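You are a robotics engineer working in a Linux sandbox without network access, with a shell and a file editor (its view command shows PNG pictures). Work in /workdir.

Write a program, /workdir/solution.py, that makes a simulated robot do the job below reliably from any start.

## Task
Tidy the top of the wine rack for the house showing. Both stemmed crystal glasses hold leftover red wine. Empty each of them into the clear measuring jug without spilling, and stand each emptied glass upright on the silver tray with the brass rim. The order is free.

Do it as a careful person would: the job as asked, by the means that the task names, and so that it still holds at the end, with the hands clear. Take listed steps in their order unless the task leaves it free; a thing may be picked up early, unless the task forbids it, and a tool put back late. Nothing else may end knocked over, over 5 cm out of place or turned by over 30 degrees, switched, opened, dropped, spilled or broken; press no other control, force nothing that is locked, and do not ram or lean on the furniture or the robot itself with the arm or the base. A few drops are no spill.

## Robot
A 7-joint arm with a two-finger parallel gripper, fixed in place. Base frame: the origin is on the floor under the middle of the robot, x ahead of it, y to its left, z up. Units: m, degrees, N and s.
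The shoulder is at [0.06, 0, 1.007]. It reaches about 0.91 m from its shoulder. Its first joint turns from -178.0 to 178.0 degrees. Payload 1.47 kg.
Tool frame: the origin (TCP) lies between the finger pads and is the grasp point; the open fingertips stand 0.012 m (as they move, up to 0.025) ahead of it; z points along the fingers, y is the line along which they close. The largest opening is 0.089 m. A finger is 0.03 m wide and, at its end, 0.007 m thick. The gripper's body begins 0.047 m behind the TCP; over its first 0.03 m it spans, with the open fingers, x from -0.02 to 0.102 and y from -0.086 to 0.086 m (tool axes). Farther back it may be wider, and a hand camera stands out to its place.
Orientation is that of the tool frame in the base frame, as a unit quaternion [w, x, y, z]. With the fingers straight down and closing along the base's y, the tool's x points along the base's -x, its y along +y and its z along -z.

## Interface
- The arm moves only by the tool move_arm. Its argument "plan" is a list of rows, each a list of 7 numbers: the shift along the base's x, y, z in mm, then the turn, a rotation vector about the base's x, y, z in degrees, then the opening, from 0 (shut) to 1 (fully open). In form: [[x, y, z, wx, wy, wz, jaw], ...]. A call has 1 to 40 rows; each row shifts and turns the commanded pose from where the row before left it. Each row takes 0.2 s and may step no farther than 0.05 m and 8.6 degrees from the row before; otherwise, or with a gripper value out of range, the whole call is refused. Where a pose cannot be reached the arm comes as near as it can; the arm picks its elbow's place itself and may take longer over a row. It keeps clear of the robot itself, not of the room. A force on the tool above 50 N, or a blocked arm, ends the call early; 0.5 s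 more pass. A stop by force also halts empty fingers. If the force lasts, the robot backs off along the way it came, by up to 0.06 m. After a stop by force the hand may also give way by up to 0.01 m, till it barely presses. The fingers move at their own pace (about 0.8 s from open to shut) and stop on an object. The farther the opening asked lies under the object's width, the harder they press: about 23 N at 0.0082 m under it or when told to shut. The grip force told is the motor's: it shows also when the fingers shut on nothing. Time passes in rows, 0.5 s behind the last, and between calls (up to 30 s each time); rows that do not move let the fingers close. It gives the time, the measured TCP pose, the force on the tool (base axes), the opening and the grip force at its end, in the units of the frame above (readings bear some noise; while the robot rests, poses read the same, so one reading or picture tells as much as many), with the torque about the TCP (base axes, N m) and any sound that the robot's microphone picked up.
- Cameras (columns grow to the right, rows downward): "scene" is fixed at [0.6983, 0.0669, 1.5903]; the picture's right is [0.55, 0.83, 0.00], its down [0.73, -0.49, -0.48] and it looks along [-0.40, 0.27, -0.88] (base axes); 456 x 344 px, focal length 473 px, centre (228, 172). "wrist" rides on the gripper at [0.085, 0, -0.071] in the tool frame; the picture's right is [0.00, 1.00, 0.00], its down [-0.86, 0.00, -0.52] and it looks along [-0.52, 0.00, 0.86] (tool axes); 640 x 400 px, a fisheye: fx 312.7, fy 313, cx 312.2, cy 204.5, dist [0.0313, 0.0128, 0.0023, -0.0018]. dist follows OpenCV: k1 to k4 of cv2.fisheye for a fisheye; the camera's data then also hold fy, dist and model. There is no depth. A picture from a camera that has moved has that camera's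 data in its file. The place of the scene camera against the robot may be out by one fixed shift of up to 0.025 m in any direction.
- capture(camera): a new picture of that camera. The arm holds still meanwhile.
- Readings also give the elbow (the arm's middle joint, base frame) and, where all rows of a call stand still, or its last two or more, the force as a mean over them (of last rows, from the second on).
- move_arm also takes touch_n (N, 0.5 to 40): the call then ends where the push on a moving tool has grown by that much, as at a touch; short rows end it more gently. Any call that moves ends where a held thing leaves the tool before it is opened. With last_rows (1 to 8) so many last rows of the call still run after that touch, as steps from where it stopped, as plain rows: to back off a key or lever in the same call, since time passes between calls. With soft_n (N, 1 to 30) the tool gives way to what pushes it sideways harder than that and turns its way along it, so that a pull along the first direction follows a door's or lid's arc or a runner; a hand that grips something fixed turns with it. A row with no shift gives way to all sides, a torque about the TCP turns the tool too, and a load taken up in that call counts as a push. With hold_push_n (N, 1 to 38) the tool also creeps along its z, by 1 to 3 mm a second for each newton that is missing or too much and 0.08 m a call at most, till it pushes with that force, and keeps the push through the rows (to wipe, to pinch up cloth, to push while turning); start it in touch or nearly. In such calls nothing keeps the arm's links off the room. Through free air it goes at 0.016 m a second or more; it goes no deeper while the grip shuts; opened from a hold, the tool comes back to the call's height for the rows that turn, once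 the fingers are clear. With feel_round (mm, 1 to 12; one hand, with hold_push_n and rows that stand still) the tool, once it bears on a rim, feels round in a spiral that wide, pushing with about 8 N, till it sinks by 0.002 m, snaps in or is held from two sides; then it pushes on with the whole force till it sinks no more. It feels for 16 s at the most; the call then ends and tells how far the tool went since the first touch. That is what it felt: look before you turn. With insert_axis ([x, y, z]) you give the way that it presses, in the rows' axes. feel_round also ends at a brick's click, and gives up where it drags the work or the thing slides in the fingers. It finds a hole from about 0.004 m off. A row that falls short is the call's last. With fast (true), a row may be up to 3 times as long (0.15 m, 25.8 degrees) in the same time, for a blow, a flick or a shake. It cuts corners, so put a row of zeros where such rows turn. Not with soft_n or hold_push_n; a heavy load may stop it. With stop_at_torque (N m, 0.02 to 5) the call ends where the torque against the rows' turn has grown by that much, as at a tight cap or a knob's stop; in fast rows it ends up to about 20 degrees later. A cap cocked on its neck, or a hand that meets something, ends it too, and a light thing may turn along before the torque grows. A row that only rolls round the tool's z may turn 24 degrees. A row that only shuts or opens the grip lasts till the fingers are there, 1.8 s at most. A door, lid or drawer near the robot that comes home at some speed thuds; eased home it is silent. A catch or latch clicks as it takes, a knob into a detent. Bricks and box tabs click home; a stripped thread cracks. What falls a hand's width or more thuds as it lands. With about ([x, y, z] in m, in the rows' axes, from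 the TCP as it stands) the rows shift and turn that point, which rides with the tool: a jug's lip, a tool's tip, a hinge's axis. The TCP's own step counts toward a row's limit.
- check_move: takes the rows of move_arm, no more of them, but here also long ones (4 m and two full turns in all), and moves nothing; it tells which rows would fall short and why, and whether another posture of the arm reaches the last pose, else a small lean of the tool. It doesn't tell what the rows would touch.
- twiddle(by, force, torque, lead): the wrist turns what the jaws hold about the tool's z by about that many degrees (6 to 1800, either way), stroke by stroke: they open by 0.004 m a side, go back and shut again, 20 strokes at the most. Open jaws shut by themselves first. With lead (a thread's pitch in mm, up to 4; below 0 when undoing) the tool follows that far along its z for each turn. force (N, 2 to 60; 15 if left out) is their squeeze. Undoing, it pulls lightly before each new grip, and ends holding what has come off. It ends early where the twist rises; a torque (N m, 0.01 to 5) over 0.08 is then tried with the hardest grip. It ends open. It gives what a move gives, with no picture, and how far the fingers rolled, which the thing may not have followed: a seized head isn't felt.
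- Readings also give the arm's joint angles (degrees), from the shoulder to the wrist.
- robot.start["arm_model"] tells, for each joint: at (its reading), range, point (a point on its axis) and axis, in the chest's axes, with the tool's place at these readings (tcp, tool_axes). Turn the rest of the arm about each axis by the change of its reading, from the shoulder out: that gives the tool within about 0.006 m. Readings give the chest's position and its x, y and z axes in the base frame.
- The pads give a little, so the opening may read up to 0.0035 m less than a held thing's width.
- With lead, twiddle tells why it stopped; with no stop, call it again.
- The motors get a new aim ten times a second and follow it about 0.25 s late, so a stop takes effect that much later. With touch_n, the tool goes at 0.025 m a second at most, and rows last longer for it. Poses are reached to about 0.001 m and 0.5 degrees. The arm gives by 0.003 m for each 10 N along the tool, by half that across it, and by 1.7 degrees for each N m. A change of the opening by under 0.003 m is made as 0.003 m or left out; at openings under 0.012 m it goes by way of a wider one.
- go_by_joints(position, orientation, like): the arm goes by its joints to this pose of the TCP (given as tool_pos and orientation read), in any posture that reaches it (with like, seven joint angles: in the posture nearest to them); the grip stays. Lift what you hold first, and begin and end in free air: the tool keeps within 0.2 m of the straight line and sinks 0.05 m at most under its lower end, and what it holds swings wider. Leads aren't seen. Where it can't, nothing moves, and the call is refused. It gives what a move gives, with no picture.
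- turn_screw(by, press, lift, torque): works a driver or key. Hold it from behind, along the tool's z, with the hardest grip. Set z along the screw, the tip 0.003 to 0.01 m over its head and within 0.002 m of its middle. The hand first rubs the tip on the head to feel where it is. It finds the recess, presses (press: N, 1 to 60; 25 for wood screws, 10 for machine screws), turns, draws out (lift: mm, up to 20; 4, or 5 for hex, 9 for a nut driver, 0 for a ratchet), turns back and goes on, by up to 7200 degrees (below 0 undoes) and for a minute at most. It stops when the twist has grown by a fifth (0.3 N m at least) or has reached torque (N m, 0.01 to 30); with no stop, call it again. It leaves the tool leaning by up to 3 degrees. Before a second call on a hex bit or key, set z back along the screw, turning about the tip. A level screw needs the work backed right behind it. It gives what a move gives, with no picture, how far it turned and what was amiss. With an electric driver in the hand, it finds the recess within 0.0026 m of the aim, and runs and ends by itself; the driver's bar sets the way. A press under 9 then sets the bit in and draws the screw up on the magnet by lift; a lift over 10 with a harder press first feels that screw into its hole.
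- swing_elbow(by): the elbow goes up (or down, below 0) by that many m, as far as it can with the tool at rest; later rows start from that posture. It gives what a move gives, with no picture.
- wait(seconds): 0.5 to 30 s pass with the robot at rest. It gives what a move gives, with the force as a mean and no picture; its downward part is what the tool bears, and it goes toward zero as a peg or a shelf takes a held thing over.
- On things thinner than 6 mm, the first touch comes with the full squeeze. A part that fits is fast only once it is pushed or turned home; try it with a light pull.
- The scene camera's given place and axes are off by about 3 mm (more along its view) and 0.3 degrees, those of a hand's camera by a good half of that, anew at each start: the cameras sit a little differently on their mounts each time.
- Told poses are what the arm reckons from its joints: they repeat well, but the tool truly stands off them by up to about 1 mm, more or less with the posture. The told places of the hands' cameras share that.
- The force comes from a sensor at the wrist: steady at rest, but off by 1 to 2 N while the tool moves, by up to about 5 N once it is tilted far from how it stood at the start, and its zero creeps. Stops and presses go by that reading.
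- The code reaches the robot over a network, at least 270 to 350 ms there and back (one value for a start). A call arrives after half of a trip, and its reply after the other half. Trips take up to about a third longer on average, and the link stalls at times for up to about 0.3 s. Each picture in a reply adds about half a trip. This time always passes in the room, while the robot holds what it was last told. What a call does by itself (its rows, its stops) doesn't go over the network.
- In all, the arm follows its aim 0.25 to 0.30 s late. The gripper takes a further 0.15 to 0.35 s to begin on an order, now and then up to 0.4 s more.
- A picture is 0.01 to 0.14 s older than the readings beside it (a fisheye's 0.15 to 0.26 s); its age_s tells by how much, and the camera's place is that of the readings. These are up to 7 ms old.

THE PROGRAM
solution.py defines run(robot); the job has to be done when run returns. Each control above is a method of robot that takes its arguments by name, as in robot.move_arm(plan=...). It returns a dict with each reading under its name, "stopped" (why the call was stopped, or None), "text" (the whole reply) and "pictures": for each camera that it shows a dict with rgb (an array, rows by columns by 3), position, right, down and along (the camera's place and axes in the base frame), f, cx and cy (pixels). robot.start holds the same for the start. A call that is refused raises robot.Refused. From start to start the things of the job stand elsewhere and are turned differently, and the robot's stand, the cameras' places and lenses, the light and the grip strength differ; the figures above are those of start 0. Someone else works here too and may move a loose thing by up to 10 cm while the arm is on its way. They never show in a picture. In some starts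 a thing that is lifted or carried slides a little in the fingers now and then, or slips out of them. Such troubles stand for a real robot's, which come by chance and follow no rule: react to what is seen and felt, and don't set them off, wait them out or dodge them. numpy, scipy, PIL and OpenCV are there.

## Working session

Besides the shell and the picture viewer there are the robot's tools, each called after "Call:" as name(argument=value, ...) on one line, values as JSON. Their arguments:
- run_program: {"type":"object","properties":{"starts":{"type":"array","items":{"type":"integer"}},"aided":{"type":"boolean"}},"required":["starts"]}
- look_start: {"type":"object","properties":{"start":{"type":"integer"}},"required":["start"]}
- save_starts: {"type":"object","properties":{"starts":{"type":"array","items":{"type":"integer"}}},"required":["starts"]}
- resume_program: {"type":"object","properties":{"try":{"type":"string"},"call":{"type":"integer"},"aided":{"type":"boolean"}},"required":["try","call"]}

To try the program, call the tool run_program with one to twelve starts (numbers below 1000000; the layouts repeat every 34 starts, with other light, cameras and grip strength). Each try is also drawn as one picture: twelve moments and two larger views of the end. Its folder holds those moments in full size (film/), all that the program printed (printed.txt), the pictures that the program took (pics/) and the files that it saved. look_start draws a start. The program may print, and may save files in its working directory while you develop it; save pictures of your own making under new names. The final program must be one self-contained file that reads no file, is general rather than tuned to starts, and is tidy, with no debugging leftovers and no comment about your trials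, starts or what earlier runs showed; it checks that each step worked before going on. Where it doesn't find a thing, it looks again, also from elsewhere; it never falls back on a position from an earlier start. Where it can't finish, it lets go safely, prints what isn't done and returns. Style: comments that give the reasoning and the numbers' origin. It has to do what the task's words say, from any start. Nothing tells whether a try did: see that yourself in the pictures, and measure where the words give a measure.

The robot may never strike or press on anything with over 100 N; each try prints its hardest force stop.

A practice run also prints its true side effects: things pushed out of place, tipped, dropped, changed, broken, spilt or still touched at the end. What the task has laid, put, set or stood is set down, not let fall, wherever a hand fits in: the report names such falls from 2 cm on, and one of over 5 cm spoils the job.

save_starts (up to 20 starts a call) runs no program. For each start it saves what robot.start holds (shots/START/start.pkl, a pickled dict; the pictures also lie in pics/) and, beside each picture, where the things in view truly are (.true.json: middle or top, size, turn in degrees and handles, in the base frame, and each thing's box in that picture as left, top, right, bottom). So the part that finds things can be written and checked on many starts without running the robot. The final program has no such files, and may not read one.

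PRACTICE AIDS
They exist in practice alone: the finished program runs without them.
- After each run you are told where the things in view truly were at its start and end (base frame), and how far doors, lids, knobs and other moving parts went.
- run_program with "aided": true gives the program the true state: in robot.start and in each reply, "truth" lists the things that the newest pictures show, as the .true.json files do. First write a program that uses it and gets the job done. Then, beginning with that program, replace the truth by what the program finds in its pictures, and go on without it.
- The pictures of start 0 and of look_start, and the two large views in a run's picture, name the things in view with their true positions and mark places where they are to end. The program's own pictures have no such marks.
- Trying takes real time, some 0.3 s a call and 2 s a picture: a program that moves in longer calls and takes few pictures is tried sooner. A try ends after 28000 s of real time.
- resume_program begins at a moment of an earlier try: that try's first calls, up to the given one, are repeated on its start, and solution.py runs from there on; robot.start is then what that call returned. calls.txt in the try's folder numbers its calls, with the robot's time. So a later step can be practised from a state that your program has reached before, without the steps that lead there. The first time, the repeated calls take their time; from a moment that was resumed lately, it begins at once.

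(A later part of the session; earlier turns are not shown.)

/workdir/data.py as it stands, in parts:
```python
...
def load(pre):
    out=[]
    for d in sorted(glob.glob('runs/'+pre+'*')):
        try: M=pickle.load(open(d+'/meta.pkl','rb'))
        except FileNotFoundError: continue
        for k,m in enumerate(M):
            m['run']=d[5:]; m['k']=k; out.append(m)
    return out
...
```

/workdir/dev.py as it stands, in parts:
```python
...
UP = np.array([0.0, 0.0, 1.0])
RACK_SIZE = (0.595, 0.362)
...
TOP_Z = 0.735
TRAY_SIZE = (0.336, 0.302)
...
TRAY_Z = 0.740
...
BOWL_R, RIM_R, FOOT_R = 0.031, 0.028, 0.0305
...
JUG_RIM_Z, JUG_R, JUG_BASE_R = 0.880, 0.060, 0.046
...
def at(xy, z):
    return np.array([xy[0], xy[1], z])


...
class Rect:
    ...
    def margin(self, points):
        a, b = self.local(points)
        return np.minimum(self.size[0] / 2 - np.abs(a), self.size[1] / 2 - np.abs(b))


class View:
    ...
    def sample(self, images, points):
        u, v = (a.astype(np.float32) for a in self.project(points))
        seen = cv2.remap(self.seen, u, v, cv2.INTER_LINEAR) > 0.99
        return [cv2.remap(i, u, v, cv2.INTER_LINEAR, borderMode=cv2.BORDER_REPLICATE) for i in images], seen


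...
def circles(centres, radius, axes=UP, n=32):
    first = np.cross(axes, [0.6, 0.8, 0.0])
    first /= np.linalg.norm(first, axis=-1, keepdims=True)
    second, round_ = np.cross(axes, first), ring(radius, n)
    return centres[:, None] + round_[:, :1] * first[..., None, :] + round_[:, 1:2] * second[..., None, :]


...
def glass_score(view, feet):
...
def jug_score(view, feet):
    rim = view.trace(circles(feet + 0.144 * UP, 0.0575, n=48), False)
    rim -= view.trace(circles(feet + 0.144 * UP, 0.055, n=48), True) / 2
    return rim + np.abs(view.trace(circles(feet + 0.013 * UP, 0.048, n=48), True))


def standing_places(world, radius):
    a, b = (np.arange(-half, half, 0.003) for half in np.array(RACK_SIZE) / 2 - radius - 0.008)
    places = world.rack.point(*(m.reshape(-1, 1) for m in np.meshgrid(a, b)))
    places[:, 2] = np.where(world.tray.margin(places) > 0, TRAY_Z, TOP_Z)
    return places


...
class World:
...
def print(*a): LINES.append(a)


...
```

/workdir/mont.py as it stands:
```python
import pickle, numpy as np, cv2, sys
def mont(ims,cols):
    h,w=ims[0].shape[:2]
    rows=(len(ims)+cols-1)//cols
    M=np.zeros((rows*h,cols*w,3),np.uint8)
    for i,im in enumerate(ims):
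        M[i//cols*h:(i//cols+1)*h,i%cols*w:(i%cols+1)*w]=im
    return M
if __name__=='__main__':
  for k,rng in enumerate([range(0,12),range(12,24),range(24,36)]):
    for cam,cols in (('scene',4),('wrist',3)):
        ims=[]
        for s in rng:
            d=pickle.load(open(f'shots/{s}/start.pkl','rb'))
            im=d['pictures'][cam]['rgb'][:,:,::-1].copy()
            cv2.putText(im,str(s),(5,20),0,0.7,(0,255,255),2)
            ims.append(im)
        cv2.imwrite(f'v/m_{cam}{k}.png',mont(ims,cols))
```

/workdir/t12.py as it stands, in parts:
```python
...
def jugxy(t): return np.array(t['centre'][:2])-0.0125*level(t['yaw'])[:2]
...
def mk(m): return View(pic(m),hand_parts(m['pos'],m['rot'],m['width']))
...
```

```bash
cd /workdir; cat t12.py; cat t19.py; cat data.py
```

```text
from dev import *
from builtins import print
from data import *
import sys,time
def jugxy(t): return np.array(t['centre'][:2])-0.0125*level(t['yaw'])[:2]
def hand_parts(pos,rot,width):
    parts=[]
    for side in(1,-1):
        y=width/2
        parts.append([(x,side*(y+d),z) for x in(-.017,.017) for d in(-.002,.013) for z in(.019,-.03)])
        parts.append([(x,side*(y+d),z) for x in(-.018,.018) for d,z in((-.002,-.02),(.034,-.025),(.05,-.06),(-.01,-.06))])
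    parts.append([(x,y,-.062) for x in(-.03,.03) for y in np.linspace(-.09,.09,7)])
    return [np.array(p)@rot.T+pos for p in parts]
def mk(m): return View(pic(m),hand_parts(m['pos'],m['rot'],m['width']))
if __name__=='__main__':
  D=load('009_start4')
  from mont import mont
  ims=[]
  for m in D[:9]:
    if m['camera']=='wrist':
        v=mk(m); im=show(m).copy(); im[v.seen<1]=im[v.seen<1]//2+np.array([0,60,0],np.uint8); ims.append(lab(im,m['tag'],.7))
  cv2.imwrite('v/a.png',mont(ims,4))
from t12 import *
from multiprocessing import Pool
D=load('008')+load('009')+load('010')
def job(i):
    mA,mB=D[i],D[i+2]
    if mB['tag']!='B': return ''
    T=mB['truth']+[t for t in mA['truth'] if not any(np.allclose(t.get('centre',[0]*3),u.get('centre',[1]*3)) for u in mB['truth'])]
    if any(t['tilt']>3 for t in T if 'glass' in t['name']): return ''
    w=World(); w.rack=Rect(mB['rack'][0],mB['rack'][1],RACK_SIZE); tt=[t for m in D if m['run']==mA['run'] for t in m['truth'] if 'tray' in t['name']][0]
    w.tray=Rect(tt.get('top',tt.get('centre')),tt['yaw'],TRAY_SIZE)
    V=[mk(mA),mk(mB)]
    P=standing_places(w,JUG_BASE_R); tj=[t for t in T if 'jug' in t['name']][0]
    S=pooled(V,jug_score,P,0.144,JUG_R); j,s=climb(lambda f:pooled(V,jug_score,f,0.144,JUG_R),P[S.argmax()],[.002,.002,0],2)
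    f=S[np.linalg.norm(P-j,axis=1)>0.02].max()
    H,hs=handle_scores(V,j); dh=(H-tj['yaw']+180)%360-180
    o='%-12s %2d jug %.2f f%.2f e%.1f | h %4d %.2f f%.2f |'%(mA['run'],mA['k'],s,f,1e3*np.linalg.norm(j[:2]-jugxy(tj)),dh[hs.argmax()],hs.max(),hs[abs(dh)>25].max())
    P=standing_places(w,FOOT_R); P=P[np.linalg.norm((P-j)[:,:2],axis=1)>0.08]
    sc=lambda f:pooled(V,glass_score,f,0.137,RIM_R)
    S=sc(P); G=np.array([t['centre'][:2] for t in T if 'glass' in t['name']])
    for k in range(3):
        g,s=climb(sc,P[S.argmax()],[.002,.002,0],2); S[np.linalg.norm((P-g)[:,:2],axis=1)<0.055]=0
        o+=' %.2f'%s+(' e%.1f w%.2f%s;'%(1e3*np.linalg.norm(G-g[:2],axis=1).min(),pooled(V,wine_share,g[None],0.09,0.008)[0],'T' if g[2]>0.737 else ' ') if k<2 else '')
    return o
if __name__=='__main__':
    cv2.setNumThreads(1)
    for o in Pool(2).map(job,[i for i,m in enumerate(D[:-2]) if m['tag']=='A']):
        if o: print(o)
import glob,pickle,cv2,numpy as np
def load(pre):
    out=[]
    for d in sorted(glob.glob('runs/'+pre+'*')):
        try: M=pickle.load(open(d+'/meta.pkl','rb'))
        except FileNotFoundError: continue
        for k,m in enumerate(M):
            m['run']=d[5:]; m['k']=k; out.append(m)
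    return out
def pic(m): return dict(m['pic'],rgb=cv2.imdecode(m['pic']['rgb'],1))
def show(m,sc=1):
    im=pic(m)['rgb'][:,:,::-1]; im=np.clip(im*(110/im.mean()),0,255).astype(np.uint8)
    return im
def lab(im,t,sc=1):
    im=cv2.resize(im,None,fx=sc,fy=sc,interpolation=cv2.INTER_AREA if sc<1 else cv2.INTER_CUBIC)
    cv2.putText(im,t,(5,16),0,0.5,(0,255,255),1); return im
```

```bash
cd /workdir && time python3 t19.py | tee /tmp/t19.out | awk '{print}' | head -90
```

```text
008_start0    0 jug 1.34 f0.60 e5.4 | h    3 1.09 f0.51 | 0.91 e4.1 w1.00 ; 0.83 e1.6 w1.00 ; 0.34
008_start0   13 jug 1.61 f0.61 e4.2 | h    3 1.09 f0.45 | 0.88 e1.0 w0.98 ; 0.75 e1.5 w0.00T; 0.35
008_start0   26 jug 1.69 f0.61 e4.2 | h    3 1.06 f0.49 | 0.70 e2.1 w0.00T; 0.53 e1.4 w0.00T; 0.35
008_start10   0 jug 1.48 f0.67 e4.4 | h    3 0.64 f0.41 | 0.87 e3.9 w0.97 ; 0.84 e2.3 w0.93 ; 0.34
008_start10  13 jug 1.62 f0.67 e4.0 | h    3 0.76 f0.40 | 0.83 e3.7 w0.95 ; 0.81 e2.9 w0.00T; 0.32
008_start10  26 jug 1.78 f0.65 e3.7 | h    3 0.75 f0.40 | 0.69 e2.3 w0.00T; 0.63 e3.7 w0.00T; 0.32
008_start12   0 jug 1.26 f0.71 e3.5 | h   -2 1.04 f0.57 | 0.87 e3.0 w1.00 ; 0.79 e2.6 w0.95 ; 0.36
008_start12  13 jug 1.53 f0.71 e3.1 | h   -2 1.08 f0.51 | 0.83 e2.4 w0.95 ; 0.67 e3.3 w0.00T; 0.37
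008_start12  26 jug 1.55 f0.70 e2.4 | h   -2 1.12 f0.47 | 0.66 e3.3 w0.00T; 0.63 e2.6 w0.00T; 0.35
008_start14   0 jug 1.31 f0.59 e0.8 | h   -1 0.81 f0.48 | 0.99 e2.4 w1.00 ; 0.90 e1.7 w0.93 ; 0.26
008_start14  13 jug 1.77 f0.56 e1.3 | h   -1 0.81 f0.45 | 0.88 e1.2 w0.87 ; 0.75 e0.4 w0.00T; 0.29
008_start14  26 jug 1.72 f0.54 e2.0 | h   -1 0.77 f0.46 | 0.71 e1.8 w0.00T; 0.58 e1.5 w0.00T; 0.28
008_start2    0 jug 1.33 f0.85 e1.7 | h   -1 0.92 f0.51 | 0.89 e3.7 w1.00 ; 0.82 e2.9 w1.00 ; 0.36
008_start7    0 jug 1.25 f0.64 e2.5 | h    3 0.94 f0.56 | 0.94 e0.7 w1.00 ; 0.85 e3.7 w1.00 ; 0.34
008_start7   13 jug 1.65 f0.62 e2.4 | h    3 1.04 f0.58 | 0.84 e3.9 w1.00 ; 0.69 e0.8 w0.00T; 0.31
008_start7   26 jug 1.65 f0.61 e2.6 | h    3 1.01 f0.58 | 0.69 e2.8 w0.00T; 0.54 e1.8 w0.00T; 0.32
009_start1    0 jug 1.28 f0.59 e3.1 | h   -1 0.81 f0.47 | 0.90 e2.6 w1.00 ; 0.88 e5.5 w1.00 ; 0.29
009_start1   13 jug 1.64 f0.61 e3.1 | h   -1 0.80 f0.47 | 0.90 e5.6 w1.00 ; 0.62 e3.2 w0.00T; 0.26
009_start1   26 jug 1.65 f0.58 e4.0 | h   -1 0.77 f0.51 | 0.68 e2.7 w0.00T; 0.63 e4.6 w0.00T; 0.26
009_start11   0 jug 1.41 f0.73 e2.9 | h   -1 0.92 f0.53 | 1.04 e3.3 w1.00 ; 0.97 e4.7 w1.00 ; 0.36
009_start11  13 jug 1.47 f0.77 e3.0 | h   -1 0.98 f0.55 | 0.96 e4.9 w1.00 ; 0.67 e2.2 w0.00T; 0.38
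009_start11  26 jug 1.59 f0.78 e2.7 | h   -1 1.02 f0.54 | 0.73 e3.6 w0.00T; 0.65 e2.5 w0.00T; 0.38
009_start13   0 jug 1.44 f0.77 e4.3 | h    0 0.82 f0.42 | 0.90 e4.6 w0.97 ; 0.86 e4.1 w1.00 ; 0.37
009_start13  13 jug 1.57 f0.62 e3.9 | h    0 0.81 f0.42 | 0.88 e4.7 w0.96 ; 0.59 e4.2 w0.00T; 0.33
009_start13  26 jug 1.61 f0.64 e4.1 | h    0 0.81 f0.42 | 0.67 e2.1 w0.00T; 0.62 e3.5 w0.00T; 0.34
009_start15   0 jug 1.42 f0.79 e1.6 | h   -1 0.90 f0.65 | 0.95 e3.3 w1.00 ; 0.93 e1.6 w0.91 ; 0.37
009_start15  13 jug 1.58 f0.73 e1.9 | h   -1 0.94 f0.65 | 0.90 e2.2 w1.00 ; 0.68 e4.9 w0.00T; 0.38
009_start15  26 jug 1.58 f0.86 e2.7 | h   -1 0.95 f0.67 | 0.69 e4.6 w0.00T; 0.66 e1.7 w0.00T; 0.36
009_start16   0 jug 1.31 f0.68 e2.7 | h    2 0.72 f0.45 | 0.89 e2.2 w0.97 ; 0.85 e1.0 w0.84 ; 0.39
009_start16  13 jug 1.52 f0.65 e1.7 | h    2 0.78 f0.48 | 0.87 e0.7 w0.84 ; 0.55 e0.8 w0.00T; 0.34
009_start16  26 jug 1.54 f0.65 e2.1 | h    2 0.80 f0.52 | 0.67 e1.7 w0.00T; 0.55 e2.3 w0.00T; 0.36
009_start2    0 jug 1.34 f0.83 e1.9 | h   -1 0.95 f0.53 | 0.89 e4.8 w1.00 ; 0.86 e2.5 w1.00 ; 0.37
009_start3    0 jug 1.32 f0.78 e5.0 | h   -1 0.74 f0.57 | 1.02 e3.6 w0.97 ; 0.99 e5.7 w1.00 ; 0.40
009_start4    0 jug 1.38 f0.80 e1.2 | h   -1 0.88 f0.48 | 0.97 e0.9 w1.00 ; 0.93 e0.7 w1.00 ; 0.35
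009_start4   13 jug 1.64 f0.72 e1.2 | h   -1 0.87 f0.51 | 0.97 e1.2 w1.00 ; 0.70 e3.9 w0.00T; 0.37
009_start4   26 jug 1.63 f0.74 e1.4 | h   -1 0.80 f0.53 | 0.73 e1.5 w0.00T; 0.65 e4.9 w0.00T; 0.36
009_start5    0 jug 1.45 f0.66 e1.9 | h   -3 0.54 f0.43 | 0.90 e1.3 w1.00 ; 0.89 e2.3 w1.00 ; 0.44
009_start5   13 jug 1.30 f0.71 e2.8 | h    1 0.66 f0.45 | 0.92 e2.9 w1.00 ; 0.58 e3.4 w0.00T; 0.37
009_start5   26 jug 1.32 f0.71 e3.5 | h    1 0.58 f0.46 | 0.63 e2.2 w0.00T; 0.61 e2.7 w0.00T; 0.38
009_start6    0 jug 1.19 f0.66 e0.7 | h   -1 0.92 f0.51 | 0.87 e2.4 w1.00 ; 0.87 e1.4 w1.00 ; 0.35
009_start6   13 jug 1.44 f0.69 e0.6 | h   -1 0.93 f0.54 | 0.85 e1.7 w1.00 ; 0.81 e1.7 w0.00T; 0.35
009_start6   26 jug 1.46 f0.63 e1.1 | h   -1 0.95 f0.50 | 0.73 e2.7 w0.00T; 0.69 e0.3 w0.00T; 0.36
009_start8    0 jug 1.19 f0.67 e2.9 | h   -1 0.86 f0.47 | 0.88 e4.0 w1.00 ; 0.88 e4.3 w1.00 ; 0.36
009_start8   13 jug 1.45 f0.76 e3.7 | h   -1 0.74 f0.52 | 0.88 e5.6 w1.00 ; 0.63 e5.5 w0.00T; 0.34
009_start8   26 jug 1.54 f0.79 e3.2 | h   -1 0.83 f0.48 | 0.64 e5.7 w0.00T; 0.61 e4.2 w0.00T; 0.33
009_start9    0 jug 1.40 f0.69 e5.7 | h    5 0.65 f0.52 | 0.90 e2.6 w1.14 ; 0.87 e4.1 w1.00 ; 0.34
009_start9   13 jug 1.63 f0.62 e5.4 | h    5 0.56 f0.52 | 0.86 e4.1 w1.00 ; 0.69 e3.6 w0.00T; 0.30
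009_start9   26 jug 1.68 f0.60 e4.8 | h    1 0.61 f0.53 | 0.66 e2.5 w0.00T; 0.60 e2.5 w0.00T; 0.26
010_start0    0 jug 1.36 f0.59 e5.5 | h    3 1.09 f0.54 | 0.88 e3.1 w1.00 ; 0.84 e1.7 w1.00 ; 0.32
010_start0   13 jug 1.66 f0.61 e4.4 | h    3 1.12 f0.48 | 0.87 e1.5 w1.00 ; 0.63 e1.7 w0.00T; 0.34
010_start0   26 jug 1.70 f0.60 e3.9 | h    3 1.03 f0.46 | 0.68 e3.8 w0.00T; 0.63 e4.4 w0.00T; 0.33
010_start1    0 jug 1.23 f0.56 e3.2 | h   -1 0.80 f0.47 | 0.89 e2.5 w1.00 ; 0.87 e5.7 w0.99 ; 0.30
010_start1   13 jug 1.51 f0.54 e3.3 | h    0 0.73 f0.42 | 0.90 e5.5 w1.00 ; 0.71 e3.5 w0.00T; 0.32
010_start1   26 jug 1.67 f0.52 e3.2 | h    0 0.69 f0.46 | 0.78 e3.2 w0.00T; 0.73 e3.1 w0.00T; 0.29
010_start10   0 jug 1.48 f0.64 e4.1 | h    3 0.71 f0.38 | 0.85 e3.9 w0.96 ; 0.82 e2.3 w0.91 ; 0.33
010_start10  13 jug 1.61 f0.65 e4.0 | h    3 0.77 f0.40 | 0.85 e3.6 w0.97 ; 0.83 e2.8 w0.00T; 0.34
010_start10  26 jug 1.77 f0.62 e3.7 | h    3 0.72 f0.42 | 0.67 e3.3 w0.00T; 0.64 e3.2 w0.00T; 0.34
010_start11   0 jug 1.42 f0.74 e2.8 | h   -1 0.94 f0.52 | 0.99 e3.2 w1.00 ; 0.96 e4.7 w1.00 ; 0.36
010_start2    0 jug 1.34 f0.81 e2.7 | h   -1 0.91 f0.55 | 0.90 e3.6 w1.00 ; 0.81 e2.5 w1.00 ; 0.35
010_start2   13 jug 1.50 f0.76 e3.4 | h   -1 0.90 f0.57 | 0.81 e2.5 w1.00 ; 0.63 e2.2 w0.00T; 0.37
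010_start2   26 jug 1.50 f0.80 e3.3 | h   -1 0.87 f0.58 | 0.72 e2.4 w0.00T; 0.64 e1.4 w0.00T; 0.38
010_start3    0 jug 1.30 f0.75 e4.0 | h   -1 0.91 f0.59 | 1.05 e3.7 w0.95 ; 0.98 e5.5 w1.00 ; 0.36
010_start3   13 jug 1.44 f0.77 e4.0 | h   -1 0.94 f0.55 | 0.94 e5.5 w1.00 ; 0.78 e3.2 w0.00T; 0.38
010_start3   26 jug 1.52 f0.70 e4.4 | h   -1 0.93 f0.59 | 0.77 e3.1 w0.00T; 0.75 e5.0 w0.00T; 0.40
010_start5    0 jug 1.46 f0.67 e1.8 | h   -3 0.58 f0.47 | 0.91 e1.6 w1.00 ; 0.86 e2.9 w1.00 ; 0.43
010_start5   13 jug 1.28 f0.77 e2.5 | h    1 0.68 f0.49 | 0.88 e2.9 w1.00 ; 0.60 e3.3 w0.00T; 0.43
010_start5   27 jug 1.30 f0.66 e3.6 | h    0 0.75 f0.48 | 0.68 e3.1 w0.00T; 0.62 e3.5 w0.00T; 0.38
010_start6    0 jug 1.17 f0.68 e0.8 | h   -1 0.94 f0.52 | 0.90 e1.7 w1.00 ; 0.88 e1.3 w1.00 ; 0.33
010_start6   13 jug 1.43 f0.67 e0.6 | h   -1 0.95 f0.51 | 0.86 e1.2 w1.00 ; 0.66 e1.4 w0.00T; 0.35
010_start6   26 jug 1.51 f0.74 e1.1 | h   -1 0.97 f0.52 | 0.67 e2.1 w0.00T; 0.60 e0.3 w0.00T; 0.32
real	0m51.346s
user	1m26.341s
sys	0m13.495s
```

```bash
cd /workdir && ls runs | tail -30; ls runs/011_start5 2>/dev/null | head; cat runs/010_start4/printed.txt | head -40; cat t21.py; cat mp.py
```

```text
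008_start12
008_start14
008_start2
008_start7
009_start1
009_start11
009_start13
009_start15
009_start16
009_start2
009_start3
009_start4
009_start5
009_start6
009_start8
009_start9
010_start0
010_start1
010_start10
010_start11
010_start2
010_start3
010_start5
010_start6
011_start1
011_start11
011_start2
011_start3
011_start5
011_start6
calls.txt
film
film.png
log.txt
pics
printed.txt
solution.py
from t12 import *
from multiprocessing import Pool
D=load('006')+load('008')+load('009')+load('010')
def job(run):
    o=run; ref=None
    for m in D:
        if m['run']!=run or m['tag'] not in('around','raised','lifted','prepour','poured','emptied','overtray','lowtray') or m['width']<0.03: continue
        t=min([t for t in m['truth'] if 'glass' in t['name']],key=lambda t:np.linalg.norm(np.array(t['centre'])-m['pos']))
        true=m['rot'].T@(np.array(t['centre'])-m['pos'])
        if m['tag']=='around':
            ax=m['rot'].T@UP; h0=Hold(true-0.069*ax,ax); o+='\n   '
        h,q=fit_held(View(pic(m)),m['pos'],m['rot'],h0,m['tag'] in('poured','emptied','overtray','lowtray'))
        e=h.foot+0.069*h.axis-true
        if m['tag']=='around': ref=(h.foot+0.137*h.axis)-(h0.foot+0.137*h0.axis)
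        tilt=np.degrees(np.arccos((m['rot']@h.axis)[2]))
        o+=' %s q%.2f e%.0f t%.0f/%d|'%(m['tag'][:3],q,1e3*np.linalg.norm(e-ref),tilt,t['tilt'])
    return o
if __name__=='__main__':
    cv2.setNumThreads(1)
    for o in Pool(2).map(job,sorted({m['run'] for m in D})): print(o)
import cv2,sys,glob,os,numpy as np
from mont import mont
# usage: mp.py rundir cam cols scale [indices]
d,cam,cols,sc=sys.argv[1],sys.argv[2],int(sys.argv[3]),float(sys.argv[4])
d=glob.glob('runs/'+d+'*')[0]
fs=sorted(glob.glob(f'{d}/pics/*_{cam}.png'))
if len(sys.argv)>5: fs=eval('fs['+sys.argv[5]+']') if ':' in sys.argv[5] else [fs[int(i)] for i in sys.argv[5].split(',')]
ims=[]
for f in fs:
    im=cv2.imread(f); im=np.clip(im*(110/im.mean()),0,255).astype(np.uint8); im=cv2.resize(im,None,fx=sc,fy=sc,interpolation=cv2.INTER_AREA if sc<1 else cv2.INTER_CUBIC)
    cv2.putText(im,os.path.basename(f)[:3],(5,20),0,0.6,(0,255,255),2); ims.append(im)
cv2.imwrite('v/a.png' if cam=='wrist' else 'v/b.png',mont(ims,cols)); print([os.path.basename(f)[:3] for f in fs])cat: runs/010_start4/printed.txt: No such file or directory
```

View /workdir/start0/pics/000_scene.png

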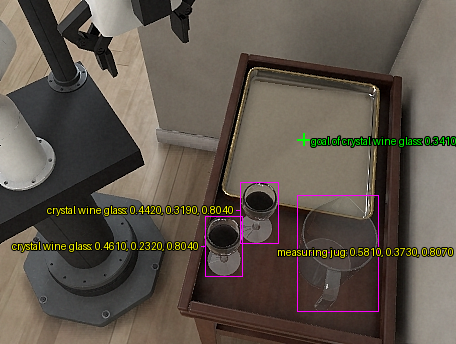

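```bash
cd /workdir && grep -rh "fall short\|check_move" runs/00[1-5]*/printed.txt | cut -c1-400 | sort | uniq -c | sort -rn | head -12; cat t24.py | head -40; cat runs/011_start5/calls.txt | head -20
```

```text
      1 check would fall short: row 3, 4 (row 3: joint 7 at its end (1 is at the shoulder); short by 0.022 m and 0.0 degrees; another posture of the arm reaches the last pose)
      1 check would fall short: row 2, 3, 4 (row 2: the arm would meet the robot's body; short by 0.023 m and 3.0 degrees; another posture of the arm reaches the last pose)
      1 check would fall short: row 1, 2, 3, 4, 5, 6 (row 1: the arm would meet the robot's body; short by 0.029 m and 7.0 degrees; another posture of the arm reaches the last pose)
      1 check would fall short: row 1, 2, 3, 4, 5 (row 1: joint 7 at its end (1 is at the shoulder); short by 0.033 m and 0.0 degrees; another posture of the arm reaches the last pose)
      1 check would fall short: row 1, 2, 3, 4 (row 1: the arm would meet the robot's body; short by 0.037 m and 7.0 degrees; another posture of the arm reaches the last pose)
from t12 import *
from multiprocessing import Pool
D=load('008')+load('009')+load('010')
def job(i):
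    m=D[i]; T=m['truth']
    if m['width']<0.05: return None
    w=World(); w.rack=Rect(m['rack'][0],m['rack'][1],RACK_SIZE); tt=[t for n in D if n['run']==m['run'] for t in n['truth'] if 'tray' in t['name']][0]
    w.tray=Rect(tt.get('top',tt.get('centre')),tt['yaw'],TRAY_SIZE)
    tj=[t for n in D[:i+1] if n['run']==m['run'] for t in n['truth'] if 'jug' in t['name']][-1]
    h=Hold.at_pitch(25); pts=h.balls()[len(hand_balls(.06)):,:3]@m['rot'].T+m['pos']
    v=View(pic(m),hand_parts(m['pos'],m['rot'],m['width'])+[pts]); r={}
    P=standing_places(w,JUG_BASE_R); d=np.linalg.norm(P[:,:2]-jugxy(tj),axis=1); P,d=P[d<0.13],d[d<0.13]; S=jug_score(v,P)
    k=np.argmax(np.where(d<0.02,S,-1)); r['jug']=(S[k],S[d>0.02].max(),d[k],v.sample([],circles(P[k:k+1]+.144*UP,JUG_R))[1].mean())
    if m['tag'] in('emptied','overtray','lowtray'):
        t,s=find_tray([v],w.tray); r['tray']=(s,0,np.linalg.norm(t.centre-w.tray.centre),abs((t.heading-w.tray.heading+90)%180-90))
        G=[np.array(t['centre']) for t in T if 'glass' in t['name'] and t['centre'][2]<0.81 and w.tray.margin(np.array(t['centre']))>0]
        if G:
            P=standing_places(w,FOOT_R); P=P[w.tray.margin(P)>0.03]; S=glass_score(v,P); d=np.linalg.norm(P[:,:2]-G[0][:2],axis=1); k=np.argmax(np.where(d<0.012,S,-1))
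            r['glass']=(S[k],S[d>0.025].max(),d[k],v.sample([],circles(P[k:k+1]+.137*UP,RIM_R))[1].mean())
    return m['tag'],r
if __name__=='__main__':
    cv2.setNumThreads(1); np.set_printoptions(precision=3,suppress=True,linewidth=150)
    R=[r for r in Pool(2).map(job,[i for i,m in enumerate(D) if m['tag'] in('lifted','prepour','emptied','overtray','lowtray')]) if r]
    for tag in('lifted','prepour','emptied','overtray','lowtray'):
        for k in('jug','tray','glass'):
            a=np.array([r[k] for t,r in R if t==tag and k in r])
            if len(a): print(tag,k,len(a),'true,false,err,vis: min',a.min(0),'med',np.median(a,0),'max',a.max(0))
1 3.0 s go_by_joints
2 3.3 s capture
3 7.2 s move_arm
4 10.7 s move_arm
5 11.0 s capture
6 13.2 s move_arm
7 15.1 s move_arm
8 17.1 s move_arm
9 19.0 s move_arm
10 21.0 s move_arm
11 22.9 s move_arm
12 24.9 s move_arm
13 26.9 s move_arm
14 28.9 s move_arm
15 31.5 s move_arm
16 34.2 s move_arm
17 36.9 s move_arm
18 39.7 s move_arm
19 42.5 s move_arm
20 45.1 s move_arm
```

```bash
cd /workdir && cat > t26.py <<'EOF'
from t12 import *
from multiprocessing import Pool
D=load('008')+load('009')+load('010')
def job(i):
    m=D[i]
    j=max(k for k in range(i) if D[k]['tag']=='B'); mA,mB=D[j-2],D[j]
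    T=mB['truth']+[t for t in mA['truth'] if not any(np.allclose(t.get('centre',[0]*3),u.get('centre',[1]*3)) for u in mB['truth'])]
    if any(t['tilt']>3 for t in T if 'glass' in t['name']): return ''
    w=World(); w.rack=Rect(mB['rack'][0],mB['rack'][1],RACK_SIZE); tt=[t for mm in D if mm['run']==m['run'] for t in mm['truth'] if 'tray' in t['name']][0]
    w.tray=Rect(tt.get('top',tt.get('centre')),tt['yaw'],TRAY_SIZE)
    v=mk(m); tj=[t for t in T if 'jug' in t['name']][0]; J=at(jugxy(tj),TOP_Z)
    G=[at(t['centre'],TOP_Z if w.tray.margin(np.array(t['centre']))<0 else TRAY_Z) for t in T if 'glass' in t['name']]
    G.sort(key=lambda g:np.linalg.norm(g-m['pos']))
    def seen(f,h,r): return v.sample([],circles(f[None]+h*UP,r,n=16))[1].mean()
    P=standing_places(w,JUG_BASE_R); S=jug_score(v,P); d=np.linalg.norm((P-J)[:,:2],axis=1)
    o='%-12s %2d jug seen %.1f/%.1f true %.2f false %.2f |'%(m['run'],m['k'],seen(J,.144,.06),seen(J,.01,.048),S[d<0.01].max(),S[(d>0.015)&(d<0.11)].max())
    P=standing_places(w,FOOT_R); S=glass_score(v,P); ds=[np.linalg.norm((P-g)[:,:2],axis=1) for g in G]; dj=np.linalg.norm((P-J)[:,:2],axis=1)
    for k,g in enumerate(G):
        far=(ds[k]>0.015)&(ds[k]<0.11)&(dj>0.085)
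        for l in range(len(G)):
            if l!=k: far&=ds[l]>0.058
        o+=' g seen %.1f/%.1f true %.2f false %.2f|'%(seen(g,.137,.027),seen(g,0,.03),S[ds[k]<0.01].max(),S[far].max())
    return o
if __name__=='__main__':
    cv2.setNumThreads(1)
    for o in Pool(2).map(job,[i for i,m in enumerate(D) if m['tag']=='hover' and not m['run'].startswith('010')]):
        if o: print(o)
EOF
python3 t26.py
```

```text
008_start0    3 jug seen 1.0/0.8 true 0.85 false 0.48 | g seen 1.0/1.0 true 0.79 false 0.42| g seen 1.0/1.0 true 0.79 false 0.38|
008_start0   16 jug seen 0.9/0.2 true 0.57 false 0.34 | g seen 1.0/1.0 true 0.92 false 0.28| g seen 1.0/1.0 true 0.66 false 0.35|
008_start10   3 jug seen 1.0/1.0 true 0.80 false 0.51 | g seen 1.0/1.0 true 0.76 false 0.35| g seen 1.0/0.0 true 0.41 false 0.28|
008_start10  16 jug seen 0.7/0.8 true 0.39 false 0.35 | g seen 1.0/1.0 true 0.82 false 0.25| g seen 1.0/1.0 true 0.53 false 0.25|
008_start12   3 jug seen 1.0/0.7 true 0.76 false 0.51 | g seen 1.0/1.0 true 0.73 false 0.30| g seen 1.0/1.0 true 0.88 false 0.39|
008_start12  16 jug seen 0.8/0.2 true 0.56 false 0.40 | g seen 1.0/1.0 true 0.84 false 0.30| g seen 1.0/1.0 true 0.58 false 0.30|
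008_start14   3 jug seen 1.0/0.9 true 0.58 false 0.55 | g seen 1.0/1.0 true 0.84 false 0.28| g seen 1.0/1.0 true 0.84 false 0.33|
008_start14  16 jug seen 1.0/0.7 true 0.69 false 0.41 | g seen 1.0/1.0 true 0.79 false 0.24| g seen 1.0/1.0 true 0.63 false 0.27|
008_start2    3 jug seen 1.0/0.9 true 0.69 false 0.52 | g seen 1.0/1.0 true 0.78 false 0.32| g seen 1.0/1.0 true 0.73 false 0.35|
008_start7    3 jug seen 1.0/1.0 true 0.94 false 0.60 | g seen 1.0/1.0 true 0.90 false 0.29| g seen 1.0/1.0 true 0.85 false 0.43|
008_start7   16 jug seen 1.0/0.4 true 0.83 false 0.45 | g seen 1.0/1.0 true 0.95 false 0.41| g seen 1.0/1.0 true 0.39 false 0.40|
009_start1    3 jug seen 1.0/1.0 true 0.70 false 0.59 | g seen 1.0/1.0 true 0.77 false 0.31| g seen 1.0/1.0 true 0.81 false 0.35|
009_start1   16 jug seen 1.0/1.0 true 0.65 false 0.39 | g seen 1.0/1.0 true 0.71 false 0.26| g seen 1.0/1.0 true 0.56 false 0.25|
009_start11   3 jug seen 1.0/0.8 true 0.61 false 0.49 | g seen 1.0/1.0 true 0.83 false 0.37| g seen 1.0/1.0 true 0.78 false 0.38|
009_start11  16 jug seen 1.0/0.9 true 0.62 false 0.48 | g seen 1.0/1.0 true 0.74 false 0.36| g seen 1.0/1.0 true 0.70 false 0.25|
009_start13   3 jug seen 1.0/0.8 true 0.85 false 0.54 | g seen 1.0/1.0 true 0.77 false 0.40| g seen 1.0/1.0 true 0.87 false 0.38|
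009_start13  16 jug seen 0.4/0.1 true 0.22 false 0.32 | g seen 1.0/1.0 true 0.94 false 0.32| g seen 1.0/1.0 true 0.53 false 0.26|
009_start15   3 jug seen 1.0/1.0 true 0.77 false 0.61 | g seen 1.0/1.0 true 0.84 false 0.29| g seen 1.0/1.0 true 0.85 false 0.34|
009_start15  16 jug seen 1.0/1.0 true 0.62 false 0.53 | g seen 1.0/1.0 true 0.85 false 0.37| g seen 1.0/1.0 true 0.70 false 0.39|
009_start16   3 jug seen 1.0/1.0 true 0.85 false 0.60 | g seen 1.0/1.0 true 0.75 false 0.32| g seen 1.0/1.0 true 0.76 false 0.34|
009_start16  16 jug seen 0.4/0.1 true 0.19 false 0.37 | g seen 1.0/1.0 true 0.91 false 0.26| g seen 1.0/1.0 true 0.51 false 0.25|
009_start2    3 jug seen 1.0/0.9 true 0.70 false 0.51 | g seen 1.0/1.0 true 0.78 false 0.32| g seen 1.0/1.0 true 0.72 false 0.37|
009_start3    3 jug seen 1.0/1.0 true 0.69 false 0.52 | g seen 1.0/1.0 true 0.92 false 0.32| g seen 1.0/1.0 true 0.82 false 0.35|
009_start4    3 jug seen 1.0/1.0 true 0.97 false 0.60 | g seen 1.0/1.0 true 0.79 false 0.32| g seen 1.0/1.0 true 0.88 false 0.30|
009_start4   16 jug seen 1.0/0.9 true 0.69 false 0.49 | g seen 1.0/1.0 true 0.78 false 0.32| g seen 1.0/1.0 true 0.77 false 0.37|
009_start5    3 jug seen 1.0/1.0 true 0.60 false 0.49 | g seen 1.0/1.0 true 0.91 false 0.28| g seen 1.0/1.0 true 0.77 false 0.28|
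009_start5   16 jug seen 1.0/0.4 true 0.48 false 0.35 | g seen 1.0/1.0 true 0.91 false 0.41| g seen 1.0/1.0 true 0.48 false 0.28|
009_start6    3 jug seen 1.0/0.9 true 0.59 false 0.48 | g seen 1.0/1.0 true 0.78 false 0.26| g seen 1.0/1.0 true 0.72 false 0.34|
009_start6   16 jug seen 1.0/1.0 true 0.59 false 0.51 | g seen 1.0/1.0 true 0.69 false 0.27| g seen 1.0/1.0 true 0.60 false 0.24|
009_start8    3 jug seen 1.0/1.0 true 0.64 false 0.54 | g seen 1.0/1.0 true 0.77 false 0.28| g seen 1.0/1.0 true 0.80 false 0.31|
009_start8   16 jug seen 1.0/1.0 true 0.52 false 0.42 | g seen 1.0/1.0 true 0.70 false 0.31| g seen 1.0/1.0 true 0.58 false 0.24|
009_start9    3 jug seen 1.0/1.0 true 0.89 false 0.50 | g seen 1.0/1.0 true 0.80 false 0.30| g seen 1.0/1.0 true 0.79 false 0.37|
009_start9   16 jug seen 1.0/0.7 true 0.88 false 0.44 | g seen 1.0/1.0 true 0.69 false 0.36| g seen 1.0/1.0 true 0.57 false 0.34|
```

```bash
cd /workdir && grep -rh "check" runs/00[1-5]*/printed.txt | cut -c1-300 | sort | uniq -c | sort -rn | head -12; ls runs | head -12; grep -rn "check_move" -A3 runs/00[1-5]*/solution.py | head -30; python3 - <<'EOF'
import pickle
s=pickle.load(open('shots/0/start.pkl','rb'))
print([k for k in s])
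print(s['text'][:1500] if 'text' in s else '')
import json
print(open('shots/0/pics/'+sorted(__import__('os').listdir('shots/0/pics'))[2]).read()[:1800])
EOF
```

```text
      4 check every row is in reach
      1 check would fall short: row 3, 4 (row 3: joint 7 at its end (1 is at the shoulder); short by 0.022 m and 0.0 degrees; another posture of the arm reaches the last pose)
      1 check would fall short: row 2, 3, 4 (row 2: the arm would meet the robot's body; short by 0.023 m and 3.0 degrees; another posture of the arm reaches the last pose)
      1 check would fall short: row 1, 2, 3, 4, 5, 6 (row 1: the arm would meet the robot's body; short by 0.029 m and 7.0 degrees; another posture of the arm reaches the last pose)
      1 check would fall short: row 1, 2, 3, 4, 5 (row 1: joint 7 at its end (1 is at the shoulder); short by 0.033 m and 0.0 degrees; another posture of the arm reaches the last pose)
      1 check would fall short: row 1, 2, 3, 4 (row 1: the arm would meet the robot's body; short by 0.037 m and 7.0 degrees; another posture of the arm reaches the last pose)
003_start2
004_start6
005_start2
006_start2
007_start2
008_start0
008_start10
008_start12
008_start14
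008_start2
008_start7
009_start1
runs/003_start2/solution.py:21:        c=robot.check_move(plan=rows[:40]); print('check',c['text'])
runs/003_start2/solution.py-22-        o=robot.move_arm(plan=rows)
runs/003_start2/solution.py-23-        print(o['text']); print(o.keys(), list(o['pictures']))
runs/003_start2/solution.py-24-        P=np.array(o['tool_pos']);R=quat_R(o['orientation'])
['stopped', 'text', 't', 'tool_pos', 'orientation', 'ft_force', 'wrist_torque', 'width', 'grasp_force', 'joint angles', 'elbow', 'chest position', 'chest axes', 'pictures', 'arm_model']
t: 0.0
tool_pos: [0.312, 0.221, 1.1722]
orientation: [-0.001, 0.0, 1.0, -0.001]
ft_force: [0.0, 0.0, 0.0]
wrist_torque: [0.0, 0.0, 0.0]
width: 0.0887
grasp_force: 0.0
joint angles: [44.7, -23.7, -2.4, 106.0, -1.0, 97.8, -137.6]
elbow: [0.0121, -0.051, 1.2961]
chest position: [0.0, 0.0002, 1.0069]
chest axes: [[1.0, 0.0, 0.0], [0.0, 1.0, 0.0], [0.0, 0.0, 1.0]]
{"time_s": 0.0, "things": [{"name": "crystal wine glass", "centre": [0.461, 0.232, 0.804], "size": [0.062, 0.062, 0.138], "yaw": 135.0, "tilt": 0, "foot_top_z": [0.735, 0.873], "box": [205, 216, 242, 276]}, {"name": "measuring jug", "centre": [0.581, 0.373, 0.807], "size": [0.173, 0.12, 0.145], "yaw": -47.0, "tilt": 0, "foot_top_z": [0.735, 0.88], "handles": [[0.635, 0.314, 0.815]], "box": [297, 195, 378, 311]}, {"name": "brass-rimmed tray", "top": [0.341, 0.515, 0.74], "size": [0.3, 0.26], "yaw": 135.0}, {"name": "crystal wine glass", "centre": [0.442, 0.319, 0.804], "size": [0.062, 0.062, 0.138], "yaw": 152.0, "tilt": 0, "foot_top_z": [0.735, 0.873], "box": [240, 182, 278, 243]}]}
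```

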